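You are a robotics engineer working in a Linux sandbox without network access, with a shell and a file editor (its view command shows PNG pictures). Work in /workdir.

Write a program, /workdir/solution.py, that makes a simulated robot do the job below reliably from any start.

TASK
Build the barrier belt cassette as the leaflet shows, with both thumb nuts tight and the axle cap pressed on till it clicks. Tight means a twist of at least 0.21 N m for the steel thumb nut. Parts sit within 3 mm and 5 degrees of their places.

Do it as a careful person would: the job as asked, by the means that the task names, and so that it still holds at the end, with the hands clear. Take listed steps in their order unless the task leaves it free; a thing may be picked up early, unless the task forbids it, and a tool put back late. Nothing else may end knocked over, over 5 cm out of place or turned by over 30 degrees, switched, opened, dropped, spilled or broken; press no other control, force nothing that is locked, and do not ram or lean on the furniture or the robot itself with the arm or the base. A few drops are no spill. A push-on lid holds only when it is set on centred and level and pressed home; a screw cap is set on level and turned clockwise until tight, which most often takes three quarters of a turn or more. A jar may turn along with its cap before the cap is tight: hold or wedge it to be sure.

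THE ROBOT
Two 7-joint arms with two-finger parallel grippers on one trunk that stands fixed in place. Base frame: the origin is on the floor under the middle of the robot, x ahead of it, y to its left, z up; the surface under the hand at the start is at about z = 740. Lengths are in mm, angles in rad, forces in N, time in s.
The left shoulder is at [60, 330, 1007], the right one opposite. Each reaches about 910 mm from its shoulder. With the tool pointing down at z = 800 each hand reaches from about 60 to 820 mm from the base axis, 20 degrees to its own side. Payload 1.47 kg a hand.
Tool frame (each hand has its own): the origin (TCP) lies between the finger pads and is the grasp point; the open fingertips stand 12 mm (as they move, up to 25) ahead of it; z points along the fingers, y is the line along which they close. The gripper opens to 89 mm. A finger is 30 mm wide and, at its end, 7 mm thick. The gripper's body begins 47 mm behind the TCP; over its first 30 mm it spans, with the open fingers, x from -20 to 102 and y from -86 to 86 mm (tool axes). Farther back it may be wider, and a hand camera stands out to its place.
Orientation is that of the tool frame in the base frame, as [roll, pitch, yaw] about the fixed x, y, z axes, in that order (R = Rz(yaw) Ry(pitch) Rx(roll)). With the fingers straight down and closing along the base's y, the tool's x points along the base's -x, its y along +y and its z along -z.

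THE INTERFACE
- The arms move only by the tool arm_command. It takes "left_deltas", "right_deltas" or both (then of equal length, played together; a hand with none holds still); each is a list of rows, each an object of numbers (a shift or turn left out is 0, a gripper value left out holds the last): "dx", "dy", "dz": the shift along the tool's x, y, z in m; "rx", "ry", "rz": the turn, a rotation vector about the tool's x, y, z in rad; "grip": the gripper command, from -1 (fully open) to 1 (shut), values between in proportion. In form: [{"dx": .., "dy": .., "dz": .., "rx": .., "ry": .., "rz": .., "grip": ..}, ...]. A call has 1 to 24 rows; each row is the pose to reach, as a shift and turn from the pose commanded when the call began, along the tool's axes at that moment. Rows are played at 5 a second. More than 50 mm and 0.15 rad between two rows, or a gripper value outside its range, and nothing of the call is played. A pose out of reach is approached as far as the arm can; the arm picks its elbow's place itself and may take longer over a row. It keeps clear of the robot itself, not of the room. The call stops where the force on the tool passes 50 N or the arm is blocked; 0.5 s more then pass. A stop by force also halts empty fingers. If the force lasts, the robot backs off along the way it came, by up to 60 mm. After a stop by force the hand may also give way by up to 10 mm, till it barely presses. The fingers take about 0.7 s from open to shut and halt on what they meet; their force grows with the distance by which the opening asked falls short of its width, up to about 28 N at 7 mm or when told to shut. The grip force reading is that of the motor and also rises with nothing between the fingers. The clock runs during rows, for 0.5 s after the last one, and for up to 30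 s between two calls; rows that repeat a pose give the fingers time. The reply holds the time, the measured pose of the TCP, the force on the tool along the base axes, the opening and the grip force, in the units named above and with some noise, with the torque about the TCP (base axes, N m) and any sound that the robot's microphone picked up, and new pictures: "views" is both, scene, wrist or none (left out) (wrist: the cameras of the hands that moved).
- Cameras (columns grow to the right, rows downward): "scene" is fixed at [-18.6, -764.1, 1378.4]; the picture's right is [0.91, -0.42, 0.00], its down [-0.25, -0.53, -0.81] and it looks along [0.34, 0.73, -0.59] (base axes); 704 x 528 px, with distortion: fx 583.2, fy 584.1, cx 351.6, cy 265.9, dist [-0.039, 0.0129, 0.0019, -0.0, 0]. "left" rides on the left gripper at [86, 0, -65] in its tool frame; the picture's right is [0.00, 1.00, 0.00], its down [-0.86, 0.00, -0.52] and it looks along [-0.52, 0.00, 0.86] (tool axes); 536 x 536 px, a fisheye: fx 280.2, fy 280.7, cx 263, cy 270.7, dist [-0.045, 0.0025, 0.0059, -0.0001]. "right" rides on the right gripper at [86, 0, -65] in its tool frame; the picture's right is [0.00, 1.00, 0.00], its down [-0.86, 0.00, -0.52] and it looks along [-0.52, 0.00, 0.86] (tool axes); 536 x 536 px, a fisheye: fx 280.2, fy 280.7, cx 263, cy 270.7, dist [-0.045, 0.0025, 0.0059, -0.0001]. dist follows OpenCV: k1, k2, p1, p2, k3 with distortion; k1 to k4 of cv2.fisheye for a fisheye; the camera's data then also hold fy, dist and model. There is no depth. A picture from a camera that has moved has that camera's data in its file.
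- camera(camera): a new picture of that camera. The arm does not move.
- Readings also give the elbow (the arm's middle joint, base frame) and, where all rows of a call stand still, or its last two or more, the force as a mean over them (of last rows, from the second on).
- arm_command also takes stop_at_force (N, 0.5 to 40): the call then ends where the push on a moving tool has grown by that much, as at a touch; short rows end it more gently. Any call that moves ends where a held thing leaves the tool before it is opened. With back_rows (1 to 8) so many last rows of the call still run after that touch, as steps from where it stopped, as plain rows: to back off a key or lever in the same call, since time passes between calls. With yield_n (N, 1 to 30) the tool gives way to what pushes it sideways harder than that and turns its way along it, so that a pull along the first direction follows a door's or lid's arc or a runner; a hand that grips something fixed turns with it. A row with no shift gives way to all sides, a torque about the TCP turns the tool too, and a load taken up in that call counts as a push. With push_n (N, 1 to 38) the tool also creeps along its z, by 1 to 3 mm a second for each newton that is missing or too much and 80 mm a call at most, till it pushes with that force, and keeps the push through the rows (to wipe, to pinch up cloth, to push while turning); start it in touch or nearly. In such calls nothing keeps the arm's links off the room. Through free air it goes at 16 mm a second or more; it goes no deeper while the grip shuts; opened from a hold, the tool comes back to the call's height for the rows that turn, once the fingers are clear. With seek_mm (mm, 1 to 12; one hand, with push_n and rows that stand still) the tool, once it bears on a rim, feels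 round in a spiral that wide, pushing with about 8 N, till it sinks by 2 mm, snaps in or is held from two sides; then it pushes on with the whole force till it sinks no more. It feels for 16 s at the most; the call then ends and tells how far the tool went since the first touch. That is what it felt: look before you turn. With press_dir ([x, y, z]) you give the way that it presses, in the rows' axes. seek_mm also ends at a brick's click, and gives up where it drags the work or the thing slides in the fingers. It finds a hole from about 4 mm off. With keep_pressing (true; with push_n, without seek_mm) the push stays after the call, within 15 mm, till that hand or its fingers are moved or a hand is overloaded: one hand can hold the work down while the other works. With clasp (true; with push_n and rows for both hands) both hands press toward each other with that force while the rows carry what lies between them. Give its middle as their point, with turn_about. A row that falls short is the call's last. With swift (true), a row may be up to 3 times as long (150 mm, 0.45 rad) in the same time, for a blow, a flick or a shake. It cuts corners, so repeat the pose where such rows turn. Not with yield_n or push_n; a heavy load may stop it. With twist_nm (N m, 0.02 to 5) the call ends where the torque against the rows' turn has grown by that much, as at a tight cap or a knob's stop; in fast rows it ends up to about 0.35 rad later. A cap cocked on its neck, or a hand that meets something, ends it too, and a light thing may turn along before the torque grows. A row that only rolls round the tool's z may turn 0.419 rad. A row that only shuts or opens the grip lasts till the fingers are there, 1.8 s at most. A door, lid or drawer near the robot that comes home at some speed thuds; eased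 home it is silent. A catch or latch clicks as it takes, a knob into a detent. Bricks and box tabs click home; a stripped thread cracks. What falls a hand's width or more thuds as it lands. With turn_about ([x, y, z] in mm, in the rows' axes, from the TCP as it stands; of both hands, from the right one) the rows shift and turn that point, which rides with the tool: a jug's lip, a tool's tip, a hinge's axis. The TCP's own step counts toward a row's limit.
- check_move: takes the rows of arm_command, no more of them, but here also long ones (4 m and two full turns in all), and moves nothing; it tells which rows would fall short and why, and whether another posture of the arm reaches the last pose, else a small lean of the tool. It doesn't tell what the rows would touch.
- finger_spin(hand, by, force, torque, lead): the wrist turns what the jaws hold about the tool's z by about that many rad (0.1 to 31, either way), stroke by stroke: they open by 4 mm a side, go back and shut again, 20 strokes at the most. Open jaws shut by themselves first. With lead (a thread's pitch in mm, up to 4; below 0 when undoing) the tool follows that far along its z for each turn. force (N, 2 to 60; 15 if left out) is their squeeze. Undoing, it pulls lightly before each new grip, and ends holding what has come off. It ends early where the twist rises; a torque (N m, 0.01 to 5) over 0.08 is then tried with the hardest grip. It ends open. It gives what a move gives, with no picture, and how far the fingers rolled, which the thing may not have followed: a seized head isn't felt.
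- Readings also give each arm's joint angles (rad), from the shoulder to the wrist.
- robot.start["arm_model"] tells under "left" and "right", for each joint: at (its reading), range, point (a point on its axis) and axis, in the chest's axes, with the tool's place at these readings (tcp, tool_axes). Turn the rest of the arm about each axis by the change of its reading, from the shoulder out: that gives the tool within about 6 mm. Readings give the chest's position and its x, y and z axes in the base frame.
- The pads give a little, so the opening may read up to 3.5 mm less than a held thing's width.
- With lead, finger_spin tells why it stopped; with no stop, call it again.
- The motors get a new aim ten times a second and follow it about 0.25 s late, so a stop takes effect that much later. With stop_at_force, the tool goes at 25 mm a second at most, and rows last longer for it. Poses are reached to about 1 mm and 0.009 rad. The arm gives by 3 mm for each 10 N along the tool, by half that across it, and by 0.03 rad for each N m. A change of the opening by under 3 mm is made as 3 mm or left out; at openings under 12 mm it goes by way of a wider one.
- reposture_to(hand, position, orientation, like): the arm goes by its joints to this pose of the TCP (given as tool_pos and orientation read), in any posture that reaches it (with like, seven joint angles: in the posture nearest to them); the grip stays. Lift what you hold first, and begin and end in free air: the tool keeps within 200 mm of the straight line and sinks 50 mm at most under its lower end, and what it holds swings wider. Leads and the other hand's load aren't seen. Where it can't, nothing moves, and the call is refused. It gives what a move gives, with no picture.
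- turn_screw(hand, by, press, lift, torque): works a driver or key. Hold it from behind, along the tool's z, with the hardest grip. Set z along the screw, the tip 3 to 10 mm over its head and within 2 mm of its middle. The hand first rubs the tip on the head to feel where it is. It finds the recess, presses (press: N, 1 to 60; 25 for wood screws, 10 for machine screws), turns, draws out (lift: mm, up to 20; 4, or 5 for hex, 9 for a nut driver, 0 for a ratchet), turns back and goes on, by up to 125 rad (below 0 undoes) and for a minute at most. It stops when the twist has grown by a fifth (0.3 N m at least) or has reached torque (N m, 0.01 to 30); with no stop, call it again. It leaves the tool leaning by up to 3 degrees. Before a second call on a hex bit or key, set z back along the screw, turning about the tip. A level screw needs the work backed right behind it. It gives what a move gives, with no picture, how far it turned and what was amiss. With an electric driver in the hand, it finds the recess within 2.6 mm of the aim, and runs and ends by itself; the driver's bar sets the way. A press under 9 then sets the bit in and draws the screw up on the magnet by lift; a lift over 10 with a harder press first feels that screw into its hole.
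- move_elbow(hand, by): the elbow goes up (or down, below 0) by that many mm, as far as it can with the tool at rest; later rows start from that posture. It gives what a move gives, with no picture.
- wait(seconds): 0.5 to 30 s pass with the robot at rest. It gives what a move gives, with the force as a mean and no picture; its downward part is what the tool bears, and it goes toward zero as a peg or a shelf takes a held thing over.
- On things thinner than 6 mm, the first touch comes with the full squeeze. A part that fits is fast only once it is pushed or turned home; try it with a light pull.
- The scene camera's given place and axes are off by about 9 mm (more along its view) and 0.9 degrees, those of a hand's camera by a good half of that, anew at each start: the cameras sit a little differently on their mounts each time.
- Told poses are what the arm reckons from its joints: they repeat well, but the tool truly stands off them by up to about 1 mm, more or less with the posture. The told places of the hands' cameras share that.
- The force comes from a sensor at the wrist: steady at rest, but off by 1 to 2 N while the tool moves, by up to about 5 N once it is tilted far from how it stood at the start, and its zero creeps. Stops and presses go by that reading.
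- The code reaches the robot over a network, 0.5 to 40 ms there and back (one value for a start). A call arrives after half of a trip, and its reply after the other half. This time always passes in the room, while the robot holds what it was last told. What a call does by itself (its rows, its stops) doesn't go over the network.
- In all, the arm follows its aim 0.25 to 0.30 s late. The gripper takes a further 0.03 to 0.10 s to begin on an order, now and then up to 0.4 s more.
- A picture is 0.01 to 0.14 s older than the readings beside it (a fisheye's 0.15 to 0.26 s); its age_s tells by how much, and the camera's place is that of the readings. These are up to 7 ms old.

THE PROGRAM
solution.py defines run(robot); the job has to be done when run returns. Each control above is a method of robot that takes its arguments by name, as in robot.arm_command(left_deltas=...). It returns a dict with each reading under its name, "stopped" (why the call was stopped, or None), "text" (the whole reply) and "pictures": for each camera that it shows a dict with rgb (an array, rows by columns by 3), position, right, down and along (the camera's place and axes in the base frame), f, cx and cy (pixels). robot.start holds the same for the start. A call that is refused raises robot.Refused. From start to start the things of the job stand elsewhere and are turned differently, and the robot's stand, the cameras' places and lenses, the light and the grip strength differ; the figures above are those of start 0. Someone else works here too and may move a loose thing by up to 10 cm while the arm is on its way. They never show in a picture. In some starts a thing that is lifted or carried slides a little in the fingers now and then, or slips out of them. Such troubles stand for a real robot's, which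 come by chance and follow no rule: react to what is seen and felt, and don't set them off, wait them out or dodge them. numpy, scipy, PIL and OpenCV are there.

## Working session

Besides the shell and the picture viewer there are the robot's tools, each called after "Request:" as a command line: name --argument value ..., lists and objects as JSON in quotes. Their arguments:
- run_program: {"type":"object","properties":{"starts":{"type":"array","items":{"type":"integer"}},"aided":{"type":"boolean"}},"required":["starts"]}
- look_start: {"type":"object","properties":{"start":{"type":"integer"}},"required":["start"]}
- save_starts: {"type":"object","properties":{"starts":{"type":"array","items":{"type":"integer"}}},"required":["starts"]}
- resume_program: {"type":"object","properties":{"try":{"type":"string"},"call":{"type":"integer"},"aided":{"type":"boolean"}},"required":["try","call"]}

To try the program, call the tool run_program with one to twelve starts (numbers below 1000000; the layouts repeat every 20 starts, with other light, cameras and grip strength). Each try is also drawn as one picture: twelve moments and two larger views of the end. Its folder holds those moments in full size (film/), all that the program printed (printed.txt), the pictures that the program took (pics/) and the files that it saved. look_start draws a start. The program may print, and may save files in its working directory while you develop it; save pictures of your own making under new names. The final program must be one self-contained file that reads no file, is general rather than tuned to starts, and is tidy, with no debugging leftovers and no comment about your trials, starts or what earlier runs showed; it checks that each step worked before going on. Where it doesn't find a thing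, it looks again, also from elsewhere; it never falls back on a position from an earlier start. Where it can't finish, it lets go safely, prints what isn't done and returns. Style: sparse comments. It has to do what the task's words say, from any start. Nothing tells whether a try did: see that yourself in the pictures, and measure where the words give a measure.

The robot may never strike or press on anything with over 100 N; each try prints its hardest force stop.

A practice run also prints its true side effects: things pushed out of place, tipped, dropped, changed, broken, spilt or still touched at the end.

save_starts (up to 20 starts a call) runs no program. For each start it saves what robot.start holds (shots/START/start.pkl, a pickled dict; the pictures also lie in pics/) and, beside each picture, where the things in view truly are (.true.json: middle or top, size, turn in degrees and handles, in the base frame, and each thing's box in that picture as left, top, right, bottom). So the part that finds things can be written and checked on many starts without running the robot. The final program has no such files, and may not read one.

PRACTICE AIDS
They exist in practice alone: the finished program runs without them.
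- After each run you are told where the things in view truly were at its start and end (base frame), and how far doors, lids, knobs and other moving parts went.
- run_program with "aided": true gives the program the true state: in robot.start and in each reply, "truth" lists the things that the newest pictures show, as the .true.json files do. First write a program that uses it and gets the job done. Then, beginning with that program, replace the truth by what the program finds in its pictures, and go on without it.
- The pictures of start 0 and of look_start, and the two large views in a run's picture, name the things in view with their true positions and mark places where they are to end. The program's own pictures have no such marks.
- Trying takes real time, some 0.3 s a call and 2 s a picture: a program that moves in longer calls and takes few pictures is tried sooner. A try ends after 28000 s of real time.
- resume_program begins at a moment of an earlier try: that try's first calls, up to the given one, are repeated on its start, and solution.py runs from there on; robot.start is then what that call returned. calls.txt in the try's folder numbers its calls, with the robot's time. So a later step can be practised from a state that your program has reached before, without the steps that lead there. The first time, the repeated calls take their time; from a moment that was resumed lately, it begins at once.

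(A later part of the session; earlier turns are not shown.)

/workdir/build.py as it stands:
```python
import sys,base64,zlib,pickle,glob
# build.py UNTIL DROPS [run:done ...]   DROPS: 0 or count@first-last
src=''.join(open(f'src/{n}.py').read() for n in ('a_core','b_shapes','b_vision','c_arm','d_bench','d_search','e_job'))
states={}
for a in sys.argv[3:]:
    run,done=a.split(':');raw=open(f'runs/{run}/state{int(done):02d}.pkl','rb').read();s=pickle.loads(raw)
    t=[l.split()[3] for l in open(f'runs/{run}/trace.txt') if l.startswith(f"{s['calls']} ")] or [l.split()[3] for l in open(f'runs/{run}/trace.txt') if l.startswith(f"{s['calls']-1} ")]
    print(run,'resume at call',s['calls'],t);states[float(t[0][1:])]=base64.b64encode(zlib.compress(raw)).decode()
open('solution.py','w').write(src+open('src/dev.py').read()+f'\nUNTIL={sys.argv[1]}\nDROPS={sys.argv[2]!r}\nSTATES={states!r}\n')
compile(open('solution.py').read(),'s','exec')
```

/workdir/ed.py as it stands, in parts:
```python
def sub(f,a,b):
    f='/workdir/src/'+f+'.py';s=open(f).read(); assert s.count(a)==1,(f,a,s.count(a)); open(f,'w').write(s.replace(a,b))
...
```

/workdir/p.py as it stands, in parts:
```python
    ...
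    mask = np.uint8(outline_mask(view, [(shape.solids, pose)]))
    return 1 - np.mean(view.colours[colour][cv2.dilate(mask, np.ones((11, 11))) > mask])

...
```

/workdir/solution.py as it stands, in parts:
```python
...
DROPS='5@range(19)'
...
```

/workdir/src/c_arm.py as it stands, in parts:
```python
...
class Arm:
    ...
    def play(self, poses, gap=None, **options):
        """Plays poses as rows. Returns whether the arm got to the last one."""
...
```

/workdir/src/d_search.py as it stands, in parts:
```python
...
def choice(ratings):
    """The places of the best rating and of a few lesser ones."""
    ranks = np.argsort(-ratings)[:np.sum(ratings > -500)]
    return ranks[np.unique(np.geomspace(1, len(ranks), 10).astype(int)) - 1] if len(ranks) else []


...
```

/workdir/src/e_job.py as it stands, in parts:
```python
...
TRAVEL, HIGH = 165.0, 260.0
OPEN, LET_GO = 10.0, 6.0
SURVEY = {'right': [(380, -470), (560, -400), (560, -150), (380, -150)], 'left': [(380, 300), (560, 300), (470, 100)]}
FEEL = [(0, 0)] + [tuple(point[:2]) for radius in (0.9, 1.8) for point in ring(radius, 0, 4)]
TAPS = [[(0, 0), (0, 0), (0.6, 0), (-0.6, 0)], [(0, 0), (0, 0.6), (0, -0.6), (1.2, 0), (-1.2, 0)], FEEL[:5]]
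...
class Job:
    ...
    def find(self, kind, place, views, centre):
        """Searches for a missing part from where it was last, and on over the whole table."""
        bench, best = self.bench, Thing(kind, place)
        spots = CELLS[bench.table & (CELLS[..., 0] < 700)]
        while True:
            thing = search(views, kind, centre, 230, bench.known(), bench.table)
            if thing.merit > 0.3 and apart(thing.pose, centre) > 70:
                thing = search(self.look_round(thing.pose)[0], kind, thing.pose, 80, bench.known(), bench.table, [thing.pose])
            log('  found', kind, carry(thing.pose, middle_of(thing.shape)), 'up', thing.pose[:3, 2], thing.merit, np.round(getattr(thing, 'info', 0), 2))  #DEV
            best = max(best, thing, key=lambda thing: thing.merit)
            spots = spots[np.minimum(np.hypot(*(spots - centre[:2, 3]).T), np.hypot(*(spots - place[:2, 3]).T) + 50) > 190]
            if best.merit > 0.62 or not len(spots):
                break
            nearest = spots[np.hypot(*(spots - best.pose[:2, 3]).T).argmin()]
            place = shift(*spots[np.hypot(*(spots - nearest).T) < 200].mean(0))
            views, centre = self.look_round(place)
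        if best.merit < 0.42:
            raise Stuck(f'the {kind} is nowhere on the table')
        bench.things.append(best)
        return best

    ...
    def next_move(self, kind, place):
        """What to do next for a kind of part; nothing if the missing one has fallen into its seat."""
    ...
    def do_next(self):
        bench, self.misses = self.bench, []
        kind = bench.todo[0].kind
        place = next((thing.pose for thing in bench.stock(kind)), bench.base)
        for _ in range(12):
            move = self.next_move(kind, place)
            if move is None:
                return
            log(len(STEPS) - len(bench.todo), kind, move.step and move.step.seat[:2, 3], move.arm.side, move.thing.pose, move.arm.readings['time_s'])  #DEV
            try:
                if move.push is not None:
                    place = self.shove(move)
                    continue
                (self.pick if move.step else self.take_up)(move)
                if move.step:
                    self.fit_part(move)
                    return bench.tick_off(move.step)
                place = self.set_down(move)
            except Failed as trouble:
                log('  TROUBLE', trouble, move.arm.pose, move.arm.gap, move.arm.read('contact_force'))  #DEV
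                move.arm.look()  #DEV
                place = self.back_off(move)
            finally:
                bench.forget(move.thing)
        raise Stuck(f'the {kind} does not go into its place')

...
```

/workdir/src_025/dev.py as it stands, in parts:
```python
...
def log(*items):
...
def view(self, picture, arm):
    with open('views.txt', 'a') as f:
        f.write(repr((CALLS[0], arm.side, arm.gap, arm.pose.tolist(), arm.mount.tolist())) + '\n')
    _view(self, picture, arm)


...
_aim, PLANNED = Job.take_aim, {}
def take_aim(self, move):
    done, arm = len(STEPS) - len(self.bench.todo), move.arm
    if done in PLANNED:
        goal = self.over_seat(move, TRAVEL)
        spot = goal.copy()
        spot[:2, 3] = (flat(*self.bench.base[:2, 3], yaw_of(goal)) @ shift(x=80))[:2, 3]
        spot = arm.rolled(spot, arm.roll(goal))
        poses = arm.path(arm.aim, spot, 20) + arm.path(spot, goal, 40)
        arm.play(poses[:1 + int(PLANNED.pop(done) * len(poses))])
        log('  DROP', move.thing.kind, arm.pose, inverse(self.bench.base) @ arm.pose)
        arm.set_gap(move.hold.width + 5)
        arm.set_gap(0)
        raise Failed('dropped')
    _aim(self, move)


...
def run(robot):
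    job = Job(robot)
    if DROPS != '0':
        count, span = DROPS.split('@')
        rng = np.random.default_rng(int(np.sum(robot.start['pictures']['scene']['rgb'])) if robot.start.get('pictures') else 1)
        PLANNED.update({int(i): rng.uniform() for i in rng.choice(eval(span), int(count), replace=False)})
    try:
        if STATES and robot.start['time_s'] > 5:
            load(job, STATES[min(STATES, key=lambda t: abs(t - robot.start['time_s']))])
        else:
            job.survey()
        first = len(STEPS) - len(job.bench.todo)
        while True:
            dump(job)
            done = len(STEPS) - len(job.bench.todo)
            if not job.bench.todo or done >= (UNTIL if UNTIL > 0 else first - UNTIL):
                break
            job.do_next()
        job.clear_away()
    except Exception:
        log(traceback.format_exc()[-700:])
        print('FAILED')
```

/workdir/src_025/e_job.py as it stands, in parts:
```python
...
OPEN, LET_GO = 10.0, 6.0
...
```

```bash
cd /workdir && sed -n 275,322p src/e_job.py && cat src/c_arm.py && cat src/a_core.py
```

```text
        reach_in = thing.shape.height - hold.tool[2, 3] + tip_reach(hold.width)
        if not self.bench.follow(thing, arm.look()):
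            raise Failed('it is no longer there')
        if not arm.go(raised(move.tool, reach_in + 14), step=10, stop_at_force=6):
            raise Failed('the way to it is blocked')
        if not self.bench.follow(thing, arm.look()):
            raise Failed('it is no longer there')
        if not arm.go(raised(move.tool, reach_in + 5), move.tool, step=4, stop_at_force=5):
            raise Failed('the fingers met something')
        self.close_on(move, move.tool)

    def come_over(self, arm, tool):
        """Goes high above a tool pose, turning the hand while it is upright."""
        return arm.go(upright(arm.aim, HIGH), upright(tool, HIGH), at_height(tool, HIGH))

    def reach_for(self, move, gap):
        """Brings the fingers down to a part that lies anyhow."""
        arm, tool = move.arm, move.tool
        self.use(arm)
        arm.rise(HIGH)
        arm.swing(upright(tool, HIGH))
        arm.set_gap(gap)
        if not (self.come_over(arm, tool) and arm.go(raised(tool, 12), step=10, stop_at_force=6)):
            raise Failed('the way to it is blocked')
        arm.look()  #DEV
        if not arm.go(tool, step=2, stop_at_force=5):
            if arm.pose[2, 3] > tool[2, 3] + 3:
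                raise Failed('the fingers met something')
            arm.go(raised(arm.aim, 1.2))

    def shove(self, move):
        """Pushes a part along with shut fingers, and returns where it should be."""
        arm = move.arm
        self.reach_for(move, 0)
        start = arm.aim
        arm.go(shift(*move.push) @ start, step=4, stop_at_force=4)
        way = arm.pose[:3, 3] - start[:3, 3]
        log('  pushed', way, arm.read('contact_force'))  #DEV
        arm.look()  #DEV
        arm.go(shift(*-4 * move.push / np.linalg.norm(move.push)) @ arm.aim)
        arm.go(at_height(arm.aim, TRAVEL), step=5, stop_at_force=8)
        self.misses.append((arm, move.tool))
        return shift(*way) @ move.thing.pose

    def hand_over(self, move):
        """Turns a panel that is held by its edges upright, and passes it to the other hand for the usual hold."""
        giver, taker = sorted(self.arms, key=lambda arm: arm is not move.arm)
        hold, edge = KINDS['panel'].holds[0], move.held


# Arms

UPPER_ARM, FOREARM, WRIST_OFFSET, HAND = 297.7, 351.2, 76.0, 247.0
SHOULDER_Z, LONGEST = 267.0, 640.0


class Arm:
    def __init__(self, robot, side, readings):
        self.robot, self.side, self.readings = robot, side, readings
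        self.sign = 1 if side == 'left' else -1
        self.shoulder = np.array([60.0, 330.0 * self.sign])
        self.mount, self.aside, self.wall = np.eye(4), 380.0, 450.0
        self.resync()

    def read(self, name):
        return np.array(self.readings[f'{self.side}_{name}'], float)

    @property
    def pose(self):
        pose = shift(*self.read('tool_pos') - (0, 0, TABLE_Z))
        pose[:3, :3] = Rotation.from_euler('xyz', self.read('orientation')).as_matrix()
        return pose

    @property
    def gap(self):
        return float(self.read('finger_gap'))

    @property
    def force(self):
        """The force on the tool along its own axes."""
        return self.read('contact_force') @ self.pose[:3, :3]

    @property
    def torque(self):
        return self.read('torque') @ self.pose[:3, :3]

    def call(self, name, **arguments):
        reply = getattr(self.robot, name)(**arguments)
        self.readings.update(reply)
        return reply

    def resync(self):
        self.aim, self.samples = self.pose, 1

    def look(self):
        self.play([self.aim])
        picture = self.call('camera', camera=self.side)['pictures'][self.side]
        return View(picture, self)

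    def reach(self, pose):
        """How far out from the shoulder the wrist stands."""
        return float(np.hypot(*(carry(pose, (0, 0, -HAND))[:2] - self.shoulder)))

    def span(self, pose):
        """How far the arm has to stretch."""
        x, y, z = carry(inverse(pose), (*self.shoulder, SHOULDER_Z))
        return np.hypot(np.hypot(x, y) - WRIST_OFFSET, z + HAND)

    def in_reach(self, pose):
        """The pose, with the tool leaning outward if the arm is too short for it."""
        axis = np.array([np.sin(self.bearing(pose)), -np.cos(self.bearing(pose)), 0]) @ pose[:3, :3]
        leaning = (pose @ spin(*axis * lean) for lean in deg(np.arange(45)))
        return next((tried for tried in leaning if self.span(tried) < LONGEST), pose)

    def bearing(self, pose):
        x, y = pose[:2, 3] - self.shoulder
        return np.arctan2(y, x)

    def roll(self, pose):
        """The wrist's turn, counted from its dead zone where the camera faces the shoulder."""
        return (yaw_of(pose) - self.bearing(pose)) % TURN

    def posture(self, pose):
        """Joint angles for an upright tool at a pose, with the elbow straight over the line to it."""
        out, up = self.reach(pose) - WRIST_OFFSET, carry(pose, (0, 0, -HAND))[2] - SHOULDER_Z
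        span = np.clip(np.hypot(out, up), 100, UPPER_ARM + FOREARM - 1)
        lift, bend = (np.arccos((UPPER_ARM ** 2 + a ** 2 - b ** 2) / (2 * UPPER_ARM * a))
                      for a, b in ((span, FOREARM), (FOREARM, span)))
        lean, fold = np.arctan2(out, up) - lift - 0.177, np.pi - bend + 0.399
        return [-self.sign * self.bearing(pose), lean, 0, fold, 0, np.pi - lean - fold, self.sign * (self.roll(pose) - np.pi)]

    def strain(self, pose):
        """How awkward a place is: too far, too near, close to the other arm, or with the elbow out at a wall."""
        reach, (turn, lean, *_) = self.reach(pose), self.posture(at_height(pose, 210))
        elbow = abs(self.shoulder[1]) - UPPER_ARM * np.sin(lean) * np.sin(turn) * (lean < 0)
        to_other = np.hypot(*(pose[:2, 3] - self.shoulder * (1, -1)))
        return (0.3 * max(0, reach - 620, 240 - reach) + max(0, 185 - reach) + max(0, 300 - to_other)
                + max(0, elbow + 75 - self.wall))

    def awkwardness(self, tool):
        """The strain of a tool pose, with the wrist's turn and the tool's lean counted in."""
        margin, lean = np.degrees(np.pi - abs(self.roll(tool) - np.pi)), np.hypot(*tool[:2, 2])
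        outward = tool[:2, 2] @ (np.cos(self.bearing(tool)), np.sin(self.bearing(tool)))
        twist = 0.2 * max(0, (100 if self.reach(tool) < 260 or lean > 0.3 else 60) - margin) + 2 * max(0, 12 - margin)
        return self.strain(tool) + twist + 60 * max(0, outward - 0.35) + 10 * max(0, self.span(tool) + 10 - LONGEST)

    def rolled(self, pose, roll):
        """The pose, turned about the upright to a roll."""
        return shift(*pose[:3, 3]) @ spin(z=roll - self.roll(pose)) @ shift(*-pose[:3, 3]) @ pose

    def play(self, poses, gap=None, **options):
        """Plays poses as rows. Returns whether the arm got to the last one."""
        for first in range(0, len(poses), 24):
            part, rows = poses[first:first + 24], []
            for pose in part:
                six = six_of(inverse(self.aim) @ pose) / (1000, 1000, 1000, 1, 1, 1)
                rows.append(dict(zip(('dx', 'dy', 'dz', 'rx', 'ry', 'rz'), map(float, six))))
                if gap is not None:
                    rows[-1]['grip'] = float(np.clip(1 - 2 * gap / FULL_GAP, -1, 1))
            reply = self.call('arm_command', **{f'{self.side}_deltas': rows}, **options)
            miss = six_of(inverse(part[-1]) @ self.pose)
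            if reply['stopped'] or 'now the measured one' in reply['text']:
                self.resync()
            else:
                self.aim = part[-1]
                if np.linalg.norm(self.read('contact_force')) < 3:
                    self.samples = min(self.samples + 1, 6)
                    self.aim = self.aim @ nudge(miss / self.samples)
            if reply['stopped'] or np.linalg.norm(miss[:3]) > 6 or np.linalg.norm(miss[3:]) > 0.06:
                return False
        return True

    def path(self, start, goal, step=36.0):
        """A line that bows away from the shoulder and whose turn keeps out of the wrist's dead zone."""
        turn = self.roll(goal) + self.bearing(goal) - self.roll(start) - self.bearing(start)
        direct = (turn + np.pi) % TURN - np.pi
        turn = direct if abs(direct) < 0.2 else turn
        rest = six_of(inverse(spin(z=turn) @ start) @ goal)[3:]
        way = goal[:3, 3] - start[:3, 3]
        radii = [np.hypot(*(pose[:2, 3] - self.shoulder)) for pose in (start, goal)]
        length = max(np.linalg.norm(way), max(radii) * abs(self.bearing(goal) - self.bearing(start)))
        count = int(np.ceil(max(1, length / step, (abs(turn) + np.linalg.norm(rest)) / 0.13)))
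        poses = []
        for share in np.arange(1, count + 1) / count:
            poses.append(spin(z=turn * share) @ start @ spin(*rest * share))
            poses[-1][:3, 3] = start[:3, 3] + way * share
            out = poses[-1][:2, 3] - self.shoulder
            poses[-1][:2, 3] += out * max(0, min(450, np.interp(share, (0, 1), radii)) / np.hypot(*out) - 1)
        return poses

    def go(self, *goals, step=36.0, gap=None, **options):
        poses = [self.aim]
        for goal in goals:
            poses += self.path(poses[-1], self.in_reach(goal), step)
        return self.play(poses[1:] + poses[-1:], gap, **options)

    def set_gap(self, gap):
        self.play([self.aim] * 2, gap)

    def rise(self, height):
        if self.aim[2, 3] < height - 5:
            self.go(at_height(self.aim, height))

    def swing(self, goal):
        """Goes by the joints into the plain elbow-up posture."""
        goal = self.in_reach(goal)
        try:
            self.call('reposture_to', hand=self.side, position=(goal[:3, 3] + (0, 0, TABLE_Z)).tolist(),
                      orientation=Rotation.from_matrix(goal[:3, :3]).as_euler('xyz').tolist(),
                      like=[float(angle) for angle in self.posture(goal)])
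        except self.robot.Refused:
            return self.go(goal)
        self.resync()
        return np.linalg.norm(self.pose[:3, 3] - goal[:3, 3]) < 5

    def park(self):
        return self.swing(flat(390, self.aside * self.sign, np.pi, 400) @ DOWN)
"""Builds the barrier belt cassette in the order of its leaflet.

Lengths are in mm and heights count from the table top. Poses are 4 x 4 matrices.
"""
from collections import namedtuple
from dataclasses import dataclass, field
from functools import cached_property
from itertools import product

import cv2
import numpy as np
from scipy import ndimage
from scipy.spatial import cKDTree
from scipy.spatial.transform import Rotation

TABLE_Z = 740.0
FULL_GAP = 88.8
TURN = 2 * np.pi
deg = np.radians


class Failed(Exception):
    """A step did not work."""


# Poses

def shift(x=0.0, y=0.0, z=0.0):
    pose = np.eye(4)
    pose[:3, 3] = x, y, z
    return pose


def spin(x=0.0, y=0.0, z=0.0):
    pose = np.eye(4)
    pose[:3, :3] = cv2.Rodrigues(np.array([x, y, z], float))[0]
    return pose


def nudge(six):
    return shift(*six[:3]) @ spin(*six[3:6])


def six_of(pose):
    return np.r_[pose[:3, 3], Rotation.from_matrix(pose[:3, :3]).as_rotvec()]


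def inverse(pose):
    return np.linalg.inv(pose)


def carry(pose, points):
    return np.asarray(points, float) @ pose[:3, :3].T + pose[:3, 3]


def flat(x, y, yaw=0.0, z=0.0):
    return shift(x, y, z) @ spin(z=yaw)


def yaw_of(pose):
    return np.arctan2(-pose[0, 1], pose[1, 1])


def apart(a, b):
    return float(np.hypot(*(a[:2, 3] - b[:2, 3])))


def raised(pose, by):
    return shift(z=by) @ pose


def at_height(pose, z):
    return raised(pose, z - pose[2, 3])


DOWN = spin(y=np.pi)


def upright(tool, z):
    return flat(*tool[:2, 3], yaw_of(tool), z) @ DOWN


def righting(up):
    """The least turn that makes a direction point up."""
    axis = np.cross(up, (0, 0, 1))
    return spin(*axis * np.arccos(np.clip(up[2], -1, 1)) / np.linalg.norm(axis)) if axis.any() else DOWN if up[2] < 0 else np.eye(4)


def camera_over(x, y, yaw, height):
    """The upright tool pose that puts the hand camera above a point."""
    return flat(x, y, yaw, height - 65) @ DOWN @ shift(x=-86)


def tip_reach(gap):
    """How far the fingertips stand ahead of the TCP."""
    return np.sqrt(55 ** 2 - (gap / 2 - 9) ** 2) - 30
```

```bash
cd /workdir && cat src/d_bench.py && cat ed.py
```

```text
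# The parts and their places

Hold = namedtuple('Hold', 'tool width')


def grasp(width, tip, turn=0, tilt=0, roll=0, off=0):
    """The tool's pose on a part, with the fingertips at a height over the part's foot. Angles in degrees."""
    lean = spin(x=deg(roll)) @ spin(y=deg(tilt))
    return Hold(flat(0, 0, deg(turn), tip) @ DOWN @ lean @ shift(-off, 0, -tip_reach(width)), width)


Kind = namedtuple('Kind', 'turns foot merit holds')
ROUND = 24
KINDS = {
    'pad': Kind(2, 0, 0.6, [grasp(20, 5), grasp(12, 5, 90)]),
    'bush': Kind(ROUND, 0, 1.35, [grasp(23.8, 2)]),
    'drum': Kind(ROUND, 0, 0.8, [grasp(54, 2)]),
    'roller': Kind(ROUND, 12, 0.9, [grasp(16.6, 64)]),
    'spool': Kind(ROUND, 0, 0.6, [grasp(55.5, 35)]),
    'pillar': Kind(ROUND, 12, 0.9, [grasp(15.6, 64)]),
    'panel': Kind(2, 12, 0.5, [grasp(4, 71)]),
    'lid': Kind(4, 0, 0.8, [grasp(31.4, 7.5, turn) for turn in (0, 30, 60)]),
    'nut': Kind(ROUND, 0, 1.2, [grasp(29, 3)]),
    'cap': Kind(ROUND, 0, 0.8, [grasp(22, 2)]),
}

Step = namedtuple('Step', 'kind seat entry hold', defaults=[None])
STEPS = [
    # The hand only fits between the rods if it takes a pad across its corners.
    Step('pad', shift(25, 0, PLATE), POCKET_TOP, grasp(23.3, 9.5, 32, 11, 2.4, -1)),
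    Step('pad', shift(-25, 0, PLATE), POCKET_TOP, grasp(23.3, 10, 147, 9.45, -2.4, -0.3)),
    Step('bush', shift(z=PLATE), AXLE_TOP),
    Step('drum', shift(z=26), AXLE_TOP),
    *(Step('roller', shift(*at, PLATE), PIN_TOP) for at in PINS),
    Step('spool', shift(z=39.5), AXLE_TOP),
    Step('bush', shift(z=89.5), AXLE_TOP),
    *(Step('pillar', shift(*at, PLATE), STUD_TOP if at in STUDS else ROD_TOP) for at in CORNERS),
    *(Step('panel', raised(slot, PLATE), SLOT_TOP) for slot in SLOTS),
    Step('lid', shift(z=105.5), AXLE_TOP - 1),
    *(Step('nut', shift(*at, 111.5), STUD_TOP) for at in STUDS),
    Step('cap', shift(z=125.5), AXLE_TOP),
]


@dataclass(eq=False)
class Thing:
    kind: str
    pose: np.ndarray
    merit: float = 0.0

    @property
    def shape(self):
        return SHAPES[self.kind]

    @property
    def cloud(self):
        return carry(self.pose, WHOLE_SHAPES[self.kind].cloud)

    @property
    def ready(self):
        """Whether it stands as the parts do at the start."""
        levels = (0, PLATE) if self.kind in ('roller', 'pillar') else (KINDS[self.kind].foot,)
        return self.pose[2, 2] > 0.999 and any(abs(self.pose[2, 3] - level) < 1 for level in levels)


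def sight(view, kind, around, reach, others=(), count=6):
    """The parts of a kind that a view seems to show, the surest first; a merit over 1 is a find."""
    shape, (turns, _, merit, _) = SHAPES[kind], KINDS[kind]
    yaws = [0] if turns == ROUND else np.arange(0, TURN / turns, deg(15 if kind == 'pad' else 5))
    things = []
    for pose, score in candidates(view, shape, around, reach, yaws, count=count):
        pose, support = refine(view, shape, pose, others, (3, 3, 0.1 if turns < ROUND else 1e-4, 0.3), (2.5, 1.5))
        score *= support * colour_match(view, shape, pose, others) / merit
        things.append(Thing(kind, at_height(pose, around[2, 3]), score))
    return sorted(things, key=lambda thing: -thing.merit)


def overlap(a, b):
    """Whether two sightings claim the same room."""
    return any(np.hypot(*(one.cloud[:, :2] - other.pose[:2, 3]).T).min() < 14 for one, other in ((a, b), (b, a)))


CELLS = np.stack(np.meshgrid(np.arange(100.0, 900, 10), np.arange(-800.0, 700, 10), indexing='ij'), -1)


def carve(views):
    """Points on whatever stands on or beside the table, which is all room through which no view saw the table,
    and which cells of the table are clear."""
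    grid = np.pad(CELLS, ((0, 0), (0, 0), (0, 1)))[:, :, None] + np.outer(np.arange(0, 260, 20), (0, 0, 1))
    free = np.zeros(grid.shape[:3], bool)
    for view in views:
        ground = np.maximum(view.colours['table'], view.colours['brown']) > 0.5
        ground = ndimage.binary_opening(ground, iterations=2).astype(np.float32)
        free |= sample(ground, view.project(grid)) > 0.5
    before_table = (np.cumsum(free[:, :, 0], axis=0) == 0) & free[:, :, 0].any(0)
    solid = (np.cumsum(free, axis=2) == 0) & ~before_table[..., None]
    return grid[solid & ~ndimage.binary_erosion(solid, border_value=1)], free[:, :, 0]


def stands_under(things):
    """The peg board and the panel stand, as (shape, pose), from the parts on them."""
    stands = []
    for kinds, board, holder in ((('roller', 'pillar'), block(80, 55, PLATE), post(3.5, 32)),
                                 (('panel',), block(75, 48, PLATE), block(43, 7, STAND_TOP))):
        poses = [thing.pose for thing in things if thing.kind in kinds]
        if len(poses) > 1:
            places = np.array([pose[:2, 3] for pose in poses])
            x, y = np.linalg.svd(places - places.mean(0))[2][0]
            stands.append((Shape([board], []), flat(*places.mean(0), np.arctan2(y, x))))
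            stands += [(Shape([holder], []), at_height(pose, 0)) for pose in poses]
    return stands


class Bench:
    """What is known about the table: the loose parts, the cassette so far, and the rest."""

    def __init__(self):
        self.things, self.stands, self.clutter, self.table = [], [], np.zeros((0, 3)), None
        self.base, self.built, self.todo = None, SHAPES['base'], list(STEPS)

    def register(self, views):
        """Takes in the parts that views show."""
        seen = []
        for view, kind in product(views, KINDS):
            middle = shift(*view.eye[:2, 3] - 50 * view.hand[:2, 0], KINDS[kind].foot)
            seen += [thing for thing in sight(view, kind, middle, 230) if thing.merit > 0.8]
        for thing in sorted(seen, key=lambda thing: -thing.merit):
            if self.lacks(thing.kind) and apart(thing.pose, self.base) > 65 and not any(
                    overlap(thing, other) for other in self.things):
                self.things.append(thing)
        self.stands = stands_under(self.things)

    def stock(self, kind):
        return [thing for thing in self.things if thing.kind == kind]

    def lacks(self, kind):
        return len(self.stock(kind)) < sum(step.kind == kind for step in self.todo)

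    def forget(self, thing):
        self.things = [other for other in self.things if other is not thing]

    def map_clutter(self, views):
        points, clear = carve(views)
        known = cKDTree(np.vstack([carry(self.base, self.built.cloud)] + [thing.cloud for thing in self.things])[:, :2])
        self.clutter = points[known.query(points[:, :2])[0] > 24]
        self.table = clear | (known.query(CELLS)[0] <= 24)

    def known(self, but=None):
        """All that is known by its shape, as (shape, pose)."""
        return [(thing.shape, thing.pose) for thing in self.things if thing is not but] + [(self.built, self.base)] + self.stands

    def obstacles(self, but):
        return np.vstack([carry(pose, shape.cloud) for shape, pose in self.known(but)] + [self.clutter])

    def free_spots(self, thing):
        """Places on the table with their room to spare round a part."""
        spots = CELLS[::2, ::2].reshape(-1, 2)
        to_edge = 10 * ndimage.distance_transform_edt(np.pad(self.table, 1))[1:-1:2, 1:-1:2].ravel()
        room = np.minimum(to_edge, cKDTree(self.obstacles(thing)[:, :2]).query(spots)[0])
        room -= np.hypot(*thing.shape.cloud[:, :2].T).max()
        return spots[room > 15], room[room > 15]

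    def free_slots(self, thing):
        """The poses that a panel can take in the stand."""
        slots = [raised(pose, PLATE) for shape, pose in self.stands if shape.height == STAND_TOP]
        slots = [slot for slot in slots if all(apart(slot, other.pose) > 20 for other in self.things if other is not thing)]
        return [slot @ spin(z=turn) for slot in slots for turn in (0, np.pi)]

    def around(self, thing):
        """The things near one, as (shape, pose)."""
        return [(shape, pose) for shape, pose in self.known(thing) if shape.rims and apart(pose, thing.pose) < 220]

    def room(self, tool, gaps, others):
        """A rating of the room that the hand has at a pose."""
        points = np.vstack([np.zeros((0, 3))] + [carry(pose, shape.cloud) for shape, pose in others])
        return (2 * min(12, *(clearance(tool, gap, points) for gap in gaps))
                + min(20, clearance(tool, max(gaps), self.clutter)))

    def follow(self, thing, view):
        """Corrects a part's pose from a view. Returns whether it is still about where it was."""
        others, turns = self.around(thing), KINDS[thing.kind].turns
        near = sight(view, thing.kind, thing.pose, 24, others, 2)[0].pose
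        turn = (yaw_of(near) - yaw_of(thing.pose) + np.pi / turns) % (TURN / turns) - np.pi / turns
        starts = thing.pose, shift(*near[:3, 3]) @ spin(z=yaw_of(thing.pose) + turn * (turns < ROUND))
        spread = 3, 3, 0.05 if turns < ROUND else 1e-4, 0.3
        pose, support = max((refine(view, thing.shape, start, others, spread) for start in starts), key=lambda found: found[1])
        colour = colour_match(view, thing.shape, pose, others)
        log('  follow', pose, support, colour)  #DEV
        if support < 0.45 or colour < 0.3:
            return False
        thing.pose = at_height(pose, thing.pose[2, 3])
        return True

    def follow_base(self, view, others=()):
        """Corrects the base's pose from a view. Returns whether it was seen."""
        pose, support = refine(view, self.built, self.base, others, (3, 3, 0.03, 0.6))
        if support < 0.5:
            log('  base?', pose, support)  #DEV
            yaws = yaw_of(self.base) + deg(np.arange(-44, 45, 4))
            pose = candidates(view, self.built, self.base, 120, yaws, count=1)[0][0]
            pose, support = refine(view, self.built, pose, others, (3, 3, 0.05, 0.6))
        if support < 0.5:
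            return False
        bare = Shape(self.built.solids, SHAPES['base'].rims, SHAPES['base'].flanks)
        self.base, own = refine(view, bare, pose, others, (1, 1, 0.01, 0.3), (1.5, 1.5))
        log('  base', pose, support, self.base, own)  #DEV
        return True

    def follow_seat(self, view, seat, others):
        """Corrects the base's pose from close by, so that it is right at one seat whatever the camera's tilt."""
        def place(values):
            return self.base @ seat @ nudge(values) @ inverse(seat)
        values, support = fit([Sighting(view, self.built, place, others)], (1.5, 1.5, 1, 0.006, 0.006, 0.01))
        log('  seat', values * (1, 1, 1, 57, 57, 57), support)  #DEV
        if support[0] > 0.5:
            self.base = place(values * (1, 1, 1, 0, 0, 1))

    def follow_held(self, view, kind, held):
        """A part's pose in the fingers, from a view. It can slide and turn between them, but not leave their middle."""
        pivot = shift(z=tip_reach(view.gap) - 5)

        def moved(values):
            return pivot @ nudge(values) @ inverse(pivot) @ held

        sightings = [Sighting(view, HELD_SHAPES[kind], lambda values: view.hand @ moved(values), [(self.built, self.base)])]
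        twist = {'pad': 0.01, 'lid': 0.03}.get(kind, 0.003)
        values, support = fit(sightings, (1.2, 0.5, 2 if kind == 'panel' else 0.1, 0.003, 0.005, twist), (5, 4, 2.5, 1.5, 1.5))
        log('  held', values * (1, 1, 1, 57, 57, 57), support)  #DEV
        if support[0] < 0.75 and kind != 'cap':
            slides = np.arange(0, min(30, SHAPES[kind].height / 2), 4)
            twists = np.linspace(-0.3, 0.3, 7) if kind in ('pad', 'lid') else [0]
            spread = (3, 0.5, 3, 0.05, 0.1, 0.15) if kind == 'pad' else (3, 0.5, 15, 0.003, 0.02, 5 * twist)
            slid, share = max((fit(sightings, spread, start=(x, 0, z, 0, 0, turn))
                               for x, z, turn in product((-4, 0, 4), slides, twists)), key=lambda found: found[1][0])
            log('  slid', slid * (1, 1, 1, 57, 57, 57), share)  #DEV
            values = slid if share[0] > support[0] + 0.15 else values
        if kind != 'pad':
            return moved(values * (1, 1, 1, 0, 1, kind == 'lid'))
        # Between the rods the hand has no room to make up for a pad's tilt, and little for its turn.
        if np.linalg.norm(values[3:]) > 0.1:
            raise Failed('it has turned in the fingers')
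        change = inverse(held) @ moved(values)
        return held @ flat(*change[:2, 3], yaw_of(change), change[2, 3])

    def seated(self, step, view):
        shape = SHAPES[step.kind]
        seat, others = self.base @ step.seat, [(self.built, self.base)]
        pose, support = refine(view, shape, seat, others, (0.6, 0.6, 0.03, 2))
        colour = colour_match(view, Shape([], [], spots=shape.spots[:1]), pose, others)
        log('  seated', inverse(seat) @ pose, support, colour)  #DEV
        return support > 0.4 and colour > (0.88 if step.kind == 'pad' else 0.4) and abs(pose[2, 3] - seat[2, 3]) < 4

    def tick_off(self, step):
        self.built += SHAPES[step.kind].moved(step.seat)
        self.todo = [other for other in self.todo if other is not step]
def sub(f,a,b):
    f='/workdir/src/'+f+'.py';s=open(f).read(); assert s.count(a)==1,(f,a,s.count(a)); open(f,'w').write(s.replace(a,b))
def between(f,a,b,new):
    f='/workdir/src/'+f+'.py';s=open(f).read(); assert s.count(a)==1,(f,a,s.count(a)); i=s.index(a);j=s.index(b,i) if b else len(s); open(f,'w').write(s[:i]+new+s[j:])
```

```bash
cd /workdir && cat sumry.py && python3 - <<'E'
import glob,re
rows=[]
for f in sorted(glob.glob('runs/02[2-5]*/log.txt')):
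    seen={}
    for l in open(f):
        m=re.match(r'\[(\d+)\] (\d+) (\w+) .* (\d+\.\d+)$',l)
        if m: seen.setdefault(int(m[2]),[]).append((float(m[4]),m[3]))
    ks=sorted(seen)
    for a,b in zip(ks,ks[1:]):
        d=seen[b][0][0]-seen[a][0][0]
        if d>250: rows.append((round(d),f[5:-8],a,seen[a][0][1],len(seen[a])))
for r in sorted(rows): print(r)
E
```

```text
import sys,glob,re
for d in sorted(glob.glob('runs/'+sys.argv[1]),key=lambda d:int(d.split('start')[1])):
    L=open(d+'/log.txt').read().split('\n');steps={};cur=None
    for l in L:
        m=re.match(r'\[(\d+)\] (\d+) (\w+) (None|\[.*?\]) ',l)
        if m:
            cur=steps.setdefault(int(m[2]),dict(kind=m[3],a=int(m[1]),ev=''));cur['ev']+='r' if m[4]=='None' else 'F'
        m=re.match(r'\[(\d+)\]',l)
        if m and cur: cur['b']=int(m[1])
        if cur:
            for k,c in (('DROP','D'),('TROUBLE','!'),('  found','.'),('  pushed','p')):
                if k in l: cur['ev']+=c
    print(d[5:],'STUCK '+[l for l in L if l][-1][-60:] if 'Traceback' in ''.join(L) else 'ok')
    for n,s in steps.items():
        if s['ev']!='F': print('   ',n,s['kind'],s['a'],s['b'],re.sub(r'\.{5,}',lambda m:'.x%d '%len(m[0]),s['ev'])[:110])
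(262, '025_start16', 0, 'pad', 4)
(333, '025_start6', 1, 'pad', 5)
(387, '025_start15', 14, 'panel', 6)
(481, '025_start19', 13, 'panel', 5)
(509, '025_start15', 17, 'nut', 5)
(570, '025_start19', 15, 'lid', 9)
(734, '025_start18', 10, 'pillar', 3)
(751, '025_start12', 8, 'pillar', 3)
(979, '025_start19', 10, 'pillar', 4)
(1668, '025_start12', 17, 'nut', 9)
(1791, '025_start8', 12, 'panel', 9)
```

```bash
cd /workdir && python3 - <<'E'
from ed import *
sub('e_job',"thing.merit > 0.3 and apart","thing.merit > 0.38 and apart")
sub('e_job',"if best.merit > 0.62 or not len(spots):","if best.merit > (0.53 if kind in ('roller', 'pillar') else 0.61) or not len(spots):")
sub('e_job',"if best.merit < 0.42:","if best.merit < 0.48:")
sub('e_job',"""        for _ in range(12):
            move = self.next_move(kind, place)
""","""        give_up = self.busy.time + PATIENCE
        for _ in range(12):
            if self.busy.time > give_up:
                break
            move = self.next_move(kind, place)
""")
sub('e_job',"OPEN, LET_GO = 10.0, 6.0\n","OPEN, LET_GO = 10.0, 6.0\nPATIENCE = 1800\n")
sub('c_arm',"""    @property
    def gap(self):""","""    @property
    def time(self):
        return self.readings['time_s']

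    @property
    def gap(self):""")
sub('d_search',"""    return 1 - np.mean(view.colours[colour][cv2.dilate(mask, np.ones((11, 11))) > mask])""","""    halo = cv2.dilate(mask, np.ones((11, 11))) > mask
    return 1 - np.mean(view.colours[colour][halo]) if halo.any() else 0""")
E
python3 build.py -1 '1@[12]' 025_start16:12 025_start0:12; ls runs/025_start0/state*.pkl | tail -3; python3 sumry.py '025*'
```

```text
025_start16 resume at call 586 ['t1032.3']
025_start0 resume at call 557 ['t923.4']
runs/025_start0/state10.pkl
runs/025_start0/state11.pkl
runs/025_start0/state12.pkl
025_start0 STUCK <run_path>.Stuck: the panel does not go into its place
    0 pad 51 123 F!.F
    2 bush 153 212 FD!.F
    4 roller 239 348 FD!.r.F
    10 pillar 475 532 FD!.F
    12 panel 557 996 FD!.r.r.r!.r!.r!.r!.r!.r!.r!.r!.r!
025_start1 STUCK <run_path>.Stuck: the bush does not go into its place
    2 bush 113 179 F!.F
    4 roller 204 313 FD!.r.F
    7 bush 363 4879 FD!.x16 r!.x14 r!.x16 r!.x15 r!.x13 r!.x15 r!.x14 r!.x16 r!.x15 r!.x15 r!.x15 r!
025_start5 STUCK <run_path>.Stuck: the bush is nowhere on the table
    1 pad 82 147 r.F
    4 roller 197 307 FD!.r.F
    7 bush 358 3050 FD!.x11 r!.x12 r!.x13 r!.x13 rp.x13 r!.x12 r!.x12 r!.x12 
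025_start6 STUCK <run_path>.Stuck: the panel is nowhere on the table
    1 pad 82 263 FD!.r.r!.r.F
    2 bush 263 359 FD!.r.F
    3 drum 359 399 F.
    5 roller 424 481 FD!.F
    9 pillar 558 615 FD!.F
    13 panel 692 1108 FD!.x15 
025_start8 STUCK _path>.Stuck: the panel lies where the hand cannot get at it
    1 pad 81 194 FD!.r.F
    6 spool 296 354 FD!.F
    11 pillar 456 564 FD!.r.F
    12 panel 564 1593 FD!.x12 r!..r!.r.F!.x11 r!.rp.F!.F
    13 panel 1593 2717 r!.r!...r!...r!.x11 r.r!.rp.r.r.F!.x12 
025_start10 ok
    0 pad 51 124 F!.F
    2 bush 155 214 FD!.F
    4 roller 239 331 FD!.r.F
    6 spool 356 414 FD!.F
    7 bush 414 507 r.FD!.F
    14 panel 661 763 FD!.r.F
025_start12 ok
    8 pillar 272 722 FD!.x15 r.F
    10 pillar 748 781 FD!
    11 pillar 781 837 FD!.F
    13 panel 864 964 FD!.r.F
    15 lid 990 1043 F!.F
    17 nut 1069 1931 FD!.x11 r!.x11 r.F!.r.r!.r.x8 r.F
025_start13 STUCK <run_path>.Stuck: the pad does not go into its place
    0 pad 51 393 FD!.r!.r!.r!.r!...r!.r!.r!.r!.r!.r!.r!
025_start15 STUCK <run_path>.Stuck: the cap does not go into its place
    5 roller 193 252 FD!.F
    10 pillar 353 410 FD!.F
    13 panel 462 592 FD!.r!.F
    14 panel 592 809 F!.r.FD!.r.r.F
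    17 nut 861 1043 r.FD!.r.r.F
    18 cap 1043 1478 F!.F!.r!.r!.r!.r!.r!.r!.r!.r!.r!.r!
025_start16 STUCK <run_path>.Stuck: the panel does not go into its place
    0 pad 51 185 FD!.r.r.F
    5 roller 292 402 FD!.r.F
    6 spool 402 460 FD!.F
    12 panel 586 1015 FD!.r.r.r.r.r.r.r.r.r.r.r
025_start18 ok
    3 drum 138 196 FD!.F
    7 bush 273 331 FD!.F
    8 pillar 331 389 FD!.F
    9 pillar 389 447 FD!.F
    10 pillar 447 885 FD!.x14 r.F
025_start19 ok
    1 pad 82 258 F!.F!
    2 bush 258 350 FD!.r.F
    6 spool 426 534 FD!.r.F
    7 bush 534 591 F!.F
    10 pillar 642 1191 FD!....r.x13 r.F
    13 panel 1244 1496 FD!...r.r!.r.F
    15 lid 1522 1826 F!.FD!.r!.r!.r!...r!.r.r!.F
    18 cap 1879 1944 r.F
```

Request:
resume_program --try "025_start16" --call 586 --aided true

```text
start 16: the program crashed; ended at 1032 s after 0 calls; force stops 0; side effects: none; picture: runs/026_start16/film.png
truly, at the start (base frame, mm): cassette base middle [380.0, -125.0, 809.0], turned -103.0 degrees; nylon bush middle [247.0, -323.0, 747.0], turned 11.0 degrees; nylon bush middle [522.0, -65.0, 747.0], turned 20.0 degrees; spring drum middle [505.0, -276.0, 747.0], turned -70.0 degrees; red belt spool middle [256.0, -516.0, 765.0], turned 147.0 degrees; brake pad middle [259.0, -425.0, 747.0], turned 120.0 degrees; brake pad middle [400.0, -517.0, 747.0], turned 25.0 degrees; corner pillar middle [266.0, 198.0, 799.0], turned -72.0 degrees; corner pillar middle [283.0, 146.0, 799.0], turned -72.0 degrees; corner pillar middle [323.0, 217.0, 799.0], turned -72.0 degrees; corner pillar middle [340.0, 164.0, 799.0], turned -72.0 degrees; belt roller middle [299.0, 94.0, 796.0], turned -72.0 degrees; belt roller middle [356.0, 112.0, 796.0], turned -72.0 degrees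; wall panel middle [367.0, -254.0, 798.0], turned -8.0 degrees; wall panel middle [360.0, -303.0, 798.0], turned -8.0 degrees; wall panel middle [354.0, -353.0, 798.0], turned -8.0 degrees
truly, at the end (base frame, mm): cassette base middle [380.0, -125.0, 809.0], turned -103.0 degrees; nylon bush middle [380.0, -125.0, 837.0], turned 148.0 degrees; spring drum middle [380.0, -125.0, 773.0], turned 111.0 degrees; red belt spool middle [380.0, -125.0, 805.0], turned 153.0 degrees; brake pad middle [385.0, -101.0, 759.0], turned 77.0 degrees; brake pad middle [374.0, -149.0, 759.0], turned 76.0 degrees; corner pillar middle [439.0, -88.0, 799.0], turned 20.0 degrees; corner pillar middle [321.0, -161.0, 799.0], turned 64.0 degrees; corner pillar middle [344.0, -66.0, 799.0], turned 6.0 degrees; corner pillar middle [417.0, -184.0, 799.0], turned 19.0 degrees; belt roller middle [333.0, -103.0, 796.0], turned 62.0 degrees; belt roller middle [328.0, -124.0, 796.0], turned -41.0 degrees; wall panel middle [366.0, -254.0, 798.0], turned -7.0 degrees; wall panel middle [360.0, -303.0, 798.0], turned -7.0 degrees; wall panel middle [353.0, -353.0, 798.0], turned -7.0 degrees; cassette lid middle [319.0, 358.0, 750.0], turned -108.0 degrees
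Traceback (most recent call last):
  File "solution.py", line 1974, in run
    rng = np.random.default_rng(int(np.sum(robot.start['pictures']['scene']['rgb'])) if robot.start.get('pictures') else 1)
                                           ~~~~~~~~~~~~~~~~~~~~~~~^^^^^^^^^
KeyError: 'scene'
```

```bash
cd /workdir && python3 - <<'E'
from ed import *
sub('dev',"""        count, span = DROPS.split('@')
        rng = np.random.default_rng(int(np.sum(robot.start['pictures']['scene']['rgb'])) if robot.start.get('pictures') else 1)
        PLANNED.update({int(i): rng.uniform() for i in rng.choice(eval(span), int(count), replace=False)})
""","""        count, span, *seed = DROPS.split('@')
        rng = np.random.default_rng(int(seed[0]) if seed else int(np.sum(robot.start['pictures']['scene']['rgb'])))
        PLANNED.update({int(i): rng.uniform(-0.3, 1) for i in rng.choice(eval(span), int(count), replace=False)})
""")
sub('dev',"""        arm.play(poses[:1 + int(PLANNED.pop(done) * len(poses))])
""","""        share = PLANNED.pop(done)
        if share > 0:
            arm.play(poses[:1 + int(share * len(poses))])
""")
E
python3 build.py -3 '3@[12,13,14]@5' 025_start16:12 025_start0:12
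```

```text
025_start16 resume at call 586 ['t1032.3']
025_start0 resume at call 557 ['t923.4']
```

Request:
resume_program --try "025_start16" --call 586 --aided true

```text
start 16: the program ran to its end; ended at 1457 s after 245 calls; force stops 0; side effects: none; picture: runs/027_start16/film.png
truly, at the start (base frame, mm): cassette base middle [380.0, -125.0, 809.0], turned -103.0 degrees; nylon bush middle [247.0, -323.0, 747.0], turned 11.0 degrees; nylon bush middle [522.0, -65.0, 747.0], turned 20.0 degrees; spring drum middle [505.0, -276.0, 747.0], turned -70.0 degrees; red belt spool middle [256.0, -516.0, 765.0], turned 147.0 degrees; brake pad middle [259.0, -425.0, 747.0], turned 120.0 degrees; brake pad middle [400.0, -517.0, 747.0], turned 25.0 degrees; corner pillar middle [266.0, 198.0, 799.0], turned -72.0 degrees; corner pillar middle [283.0, 146.0, 799.0], turned -72.0 degrees; corner pillar middle [323.0, 217.0, 799.0], turned -72.0 degrees; corner pillar middle [340.0, 164.0, 799.0], turned -72.0 degrees; belt roller middle [299.0, 94.0, 796.0], turned -72.0 degrees; belt roller middle [356.0, 112.0, 796.0], turned -72.0 degrees; wall panel middle [367.0, -254.0, 798.0], turned -8.0 degrees; wall panel middle [360.0, -303.0, 798.0], turned -8.0 degrees; wall panel middle [354.0, -353.0, 798.0], turned -8.0 degrees
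truly, at the end (base frame, mm): cassette base middle [380.0, -125.0, 809.0], turned -103.0 degrees; nylon bush middle [380.0, -125.0, 837.0], turned 148.0 degrees; spring drum middle [380.0, -125.0, 773.0], turned 111.0 degrees; red belt spool middle [380.0, -125.0, 805.0], turned 153.0 degrees; brake pad middle [385.0, -101.0, 759.0], turned 77.0 degrees; brake pad middle [374.0, -149.0, 759.0], turned 76.0 degrees; corner pillar middle [439.0, -88.0, 799.0], turned 20.0 degrees; corner pillar middle [321.0, -161.0, 799.0], turned 40.0 degrees; corner pillar middle [344.0, -66.0, 799.0], turned 6.0 degrees; corner pillar middle [417.0, -183.0, 799.0], turned 17.0 degrees; belt roller middle [333.0, -103.0, 796.0], turned 62.0 degrees; belt roller middle [328.0, -124.0, 796.0], turned -41.0 degrees; wall panel middle [368.0, -176.0, 798.0], turned -13.0 degrees; wall panel middle [432.0, -137.0, 798.0], turned -103.0 degrees; wall panel middle [392.0, -73.0, 798.0], turned -13.0 degrees; cassette lid middle [319.0, 358.0, 750.0], turned -108.0 degrees
```

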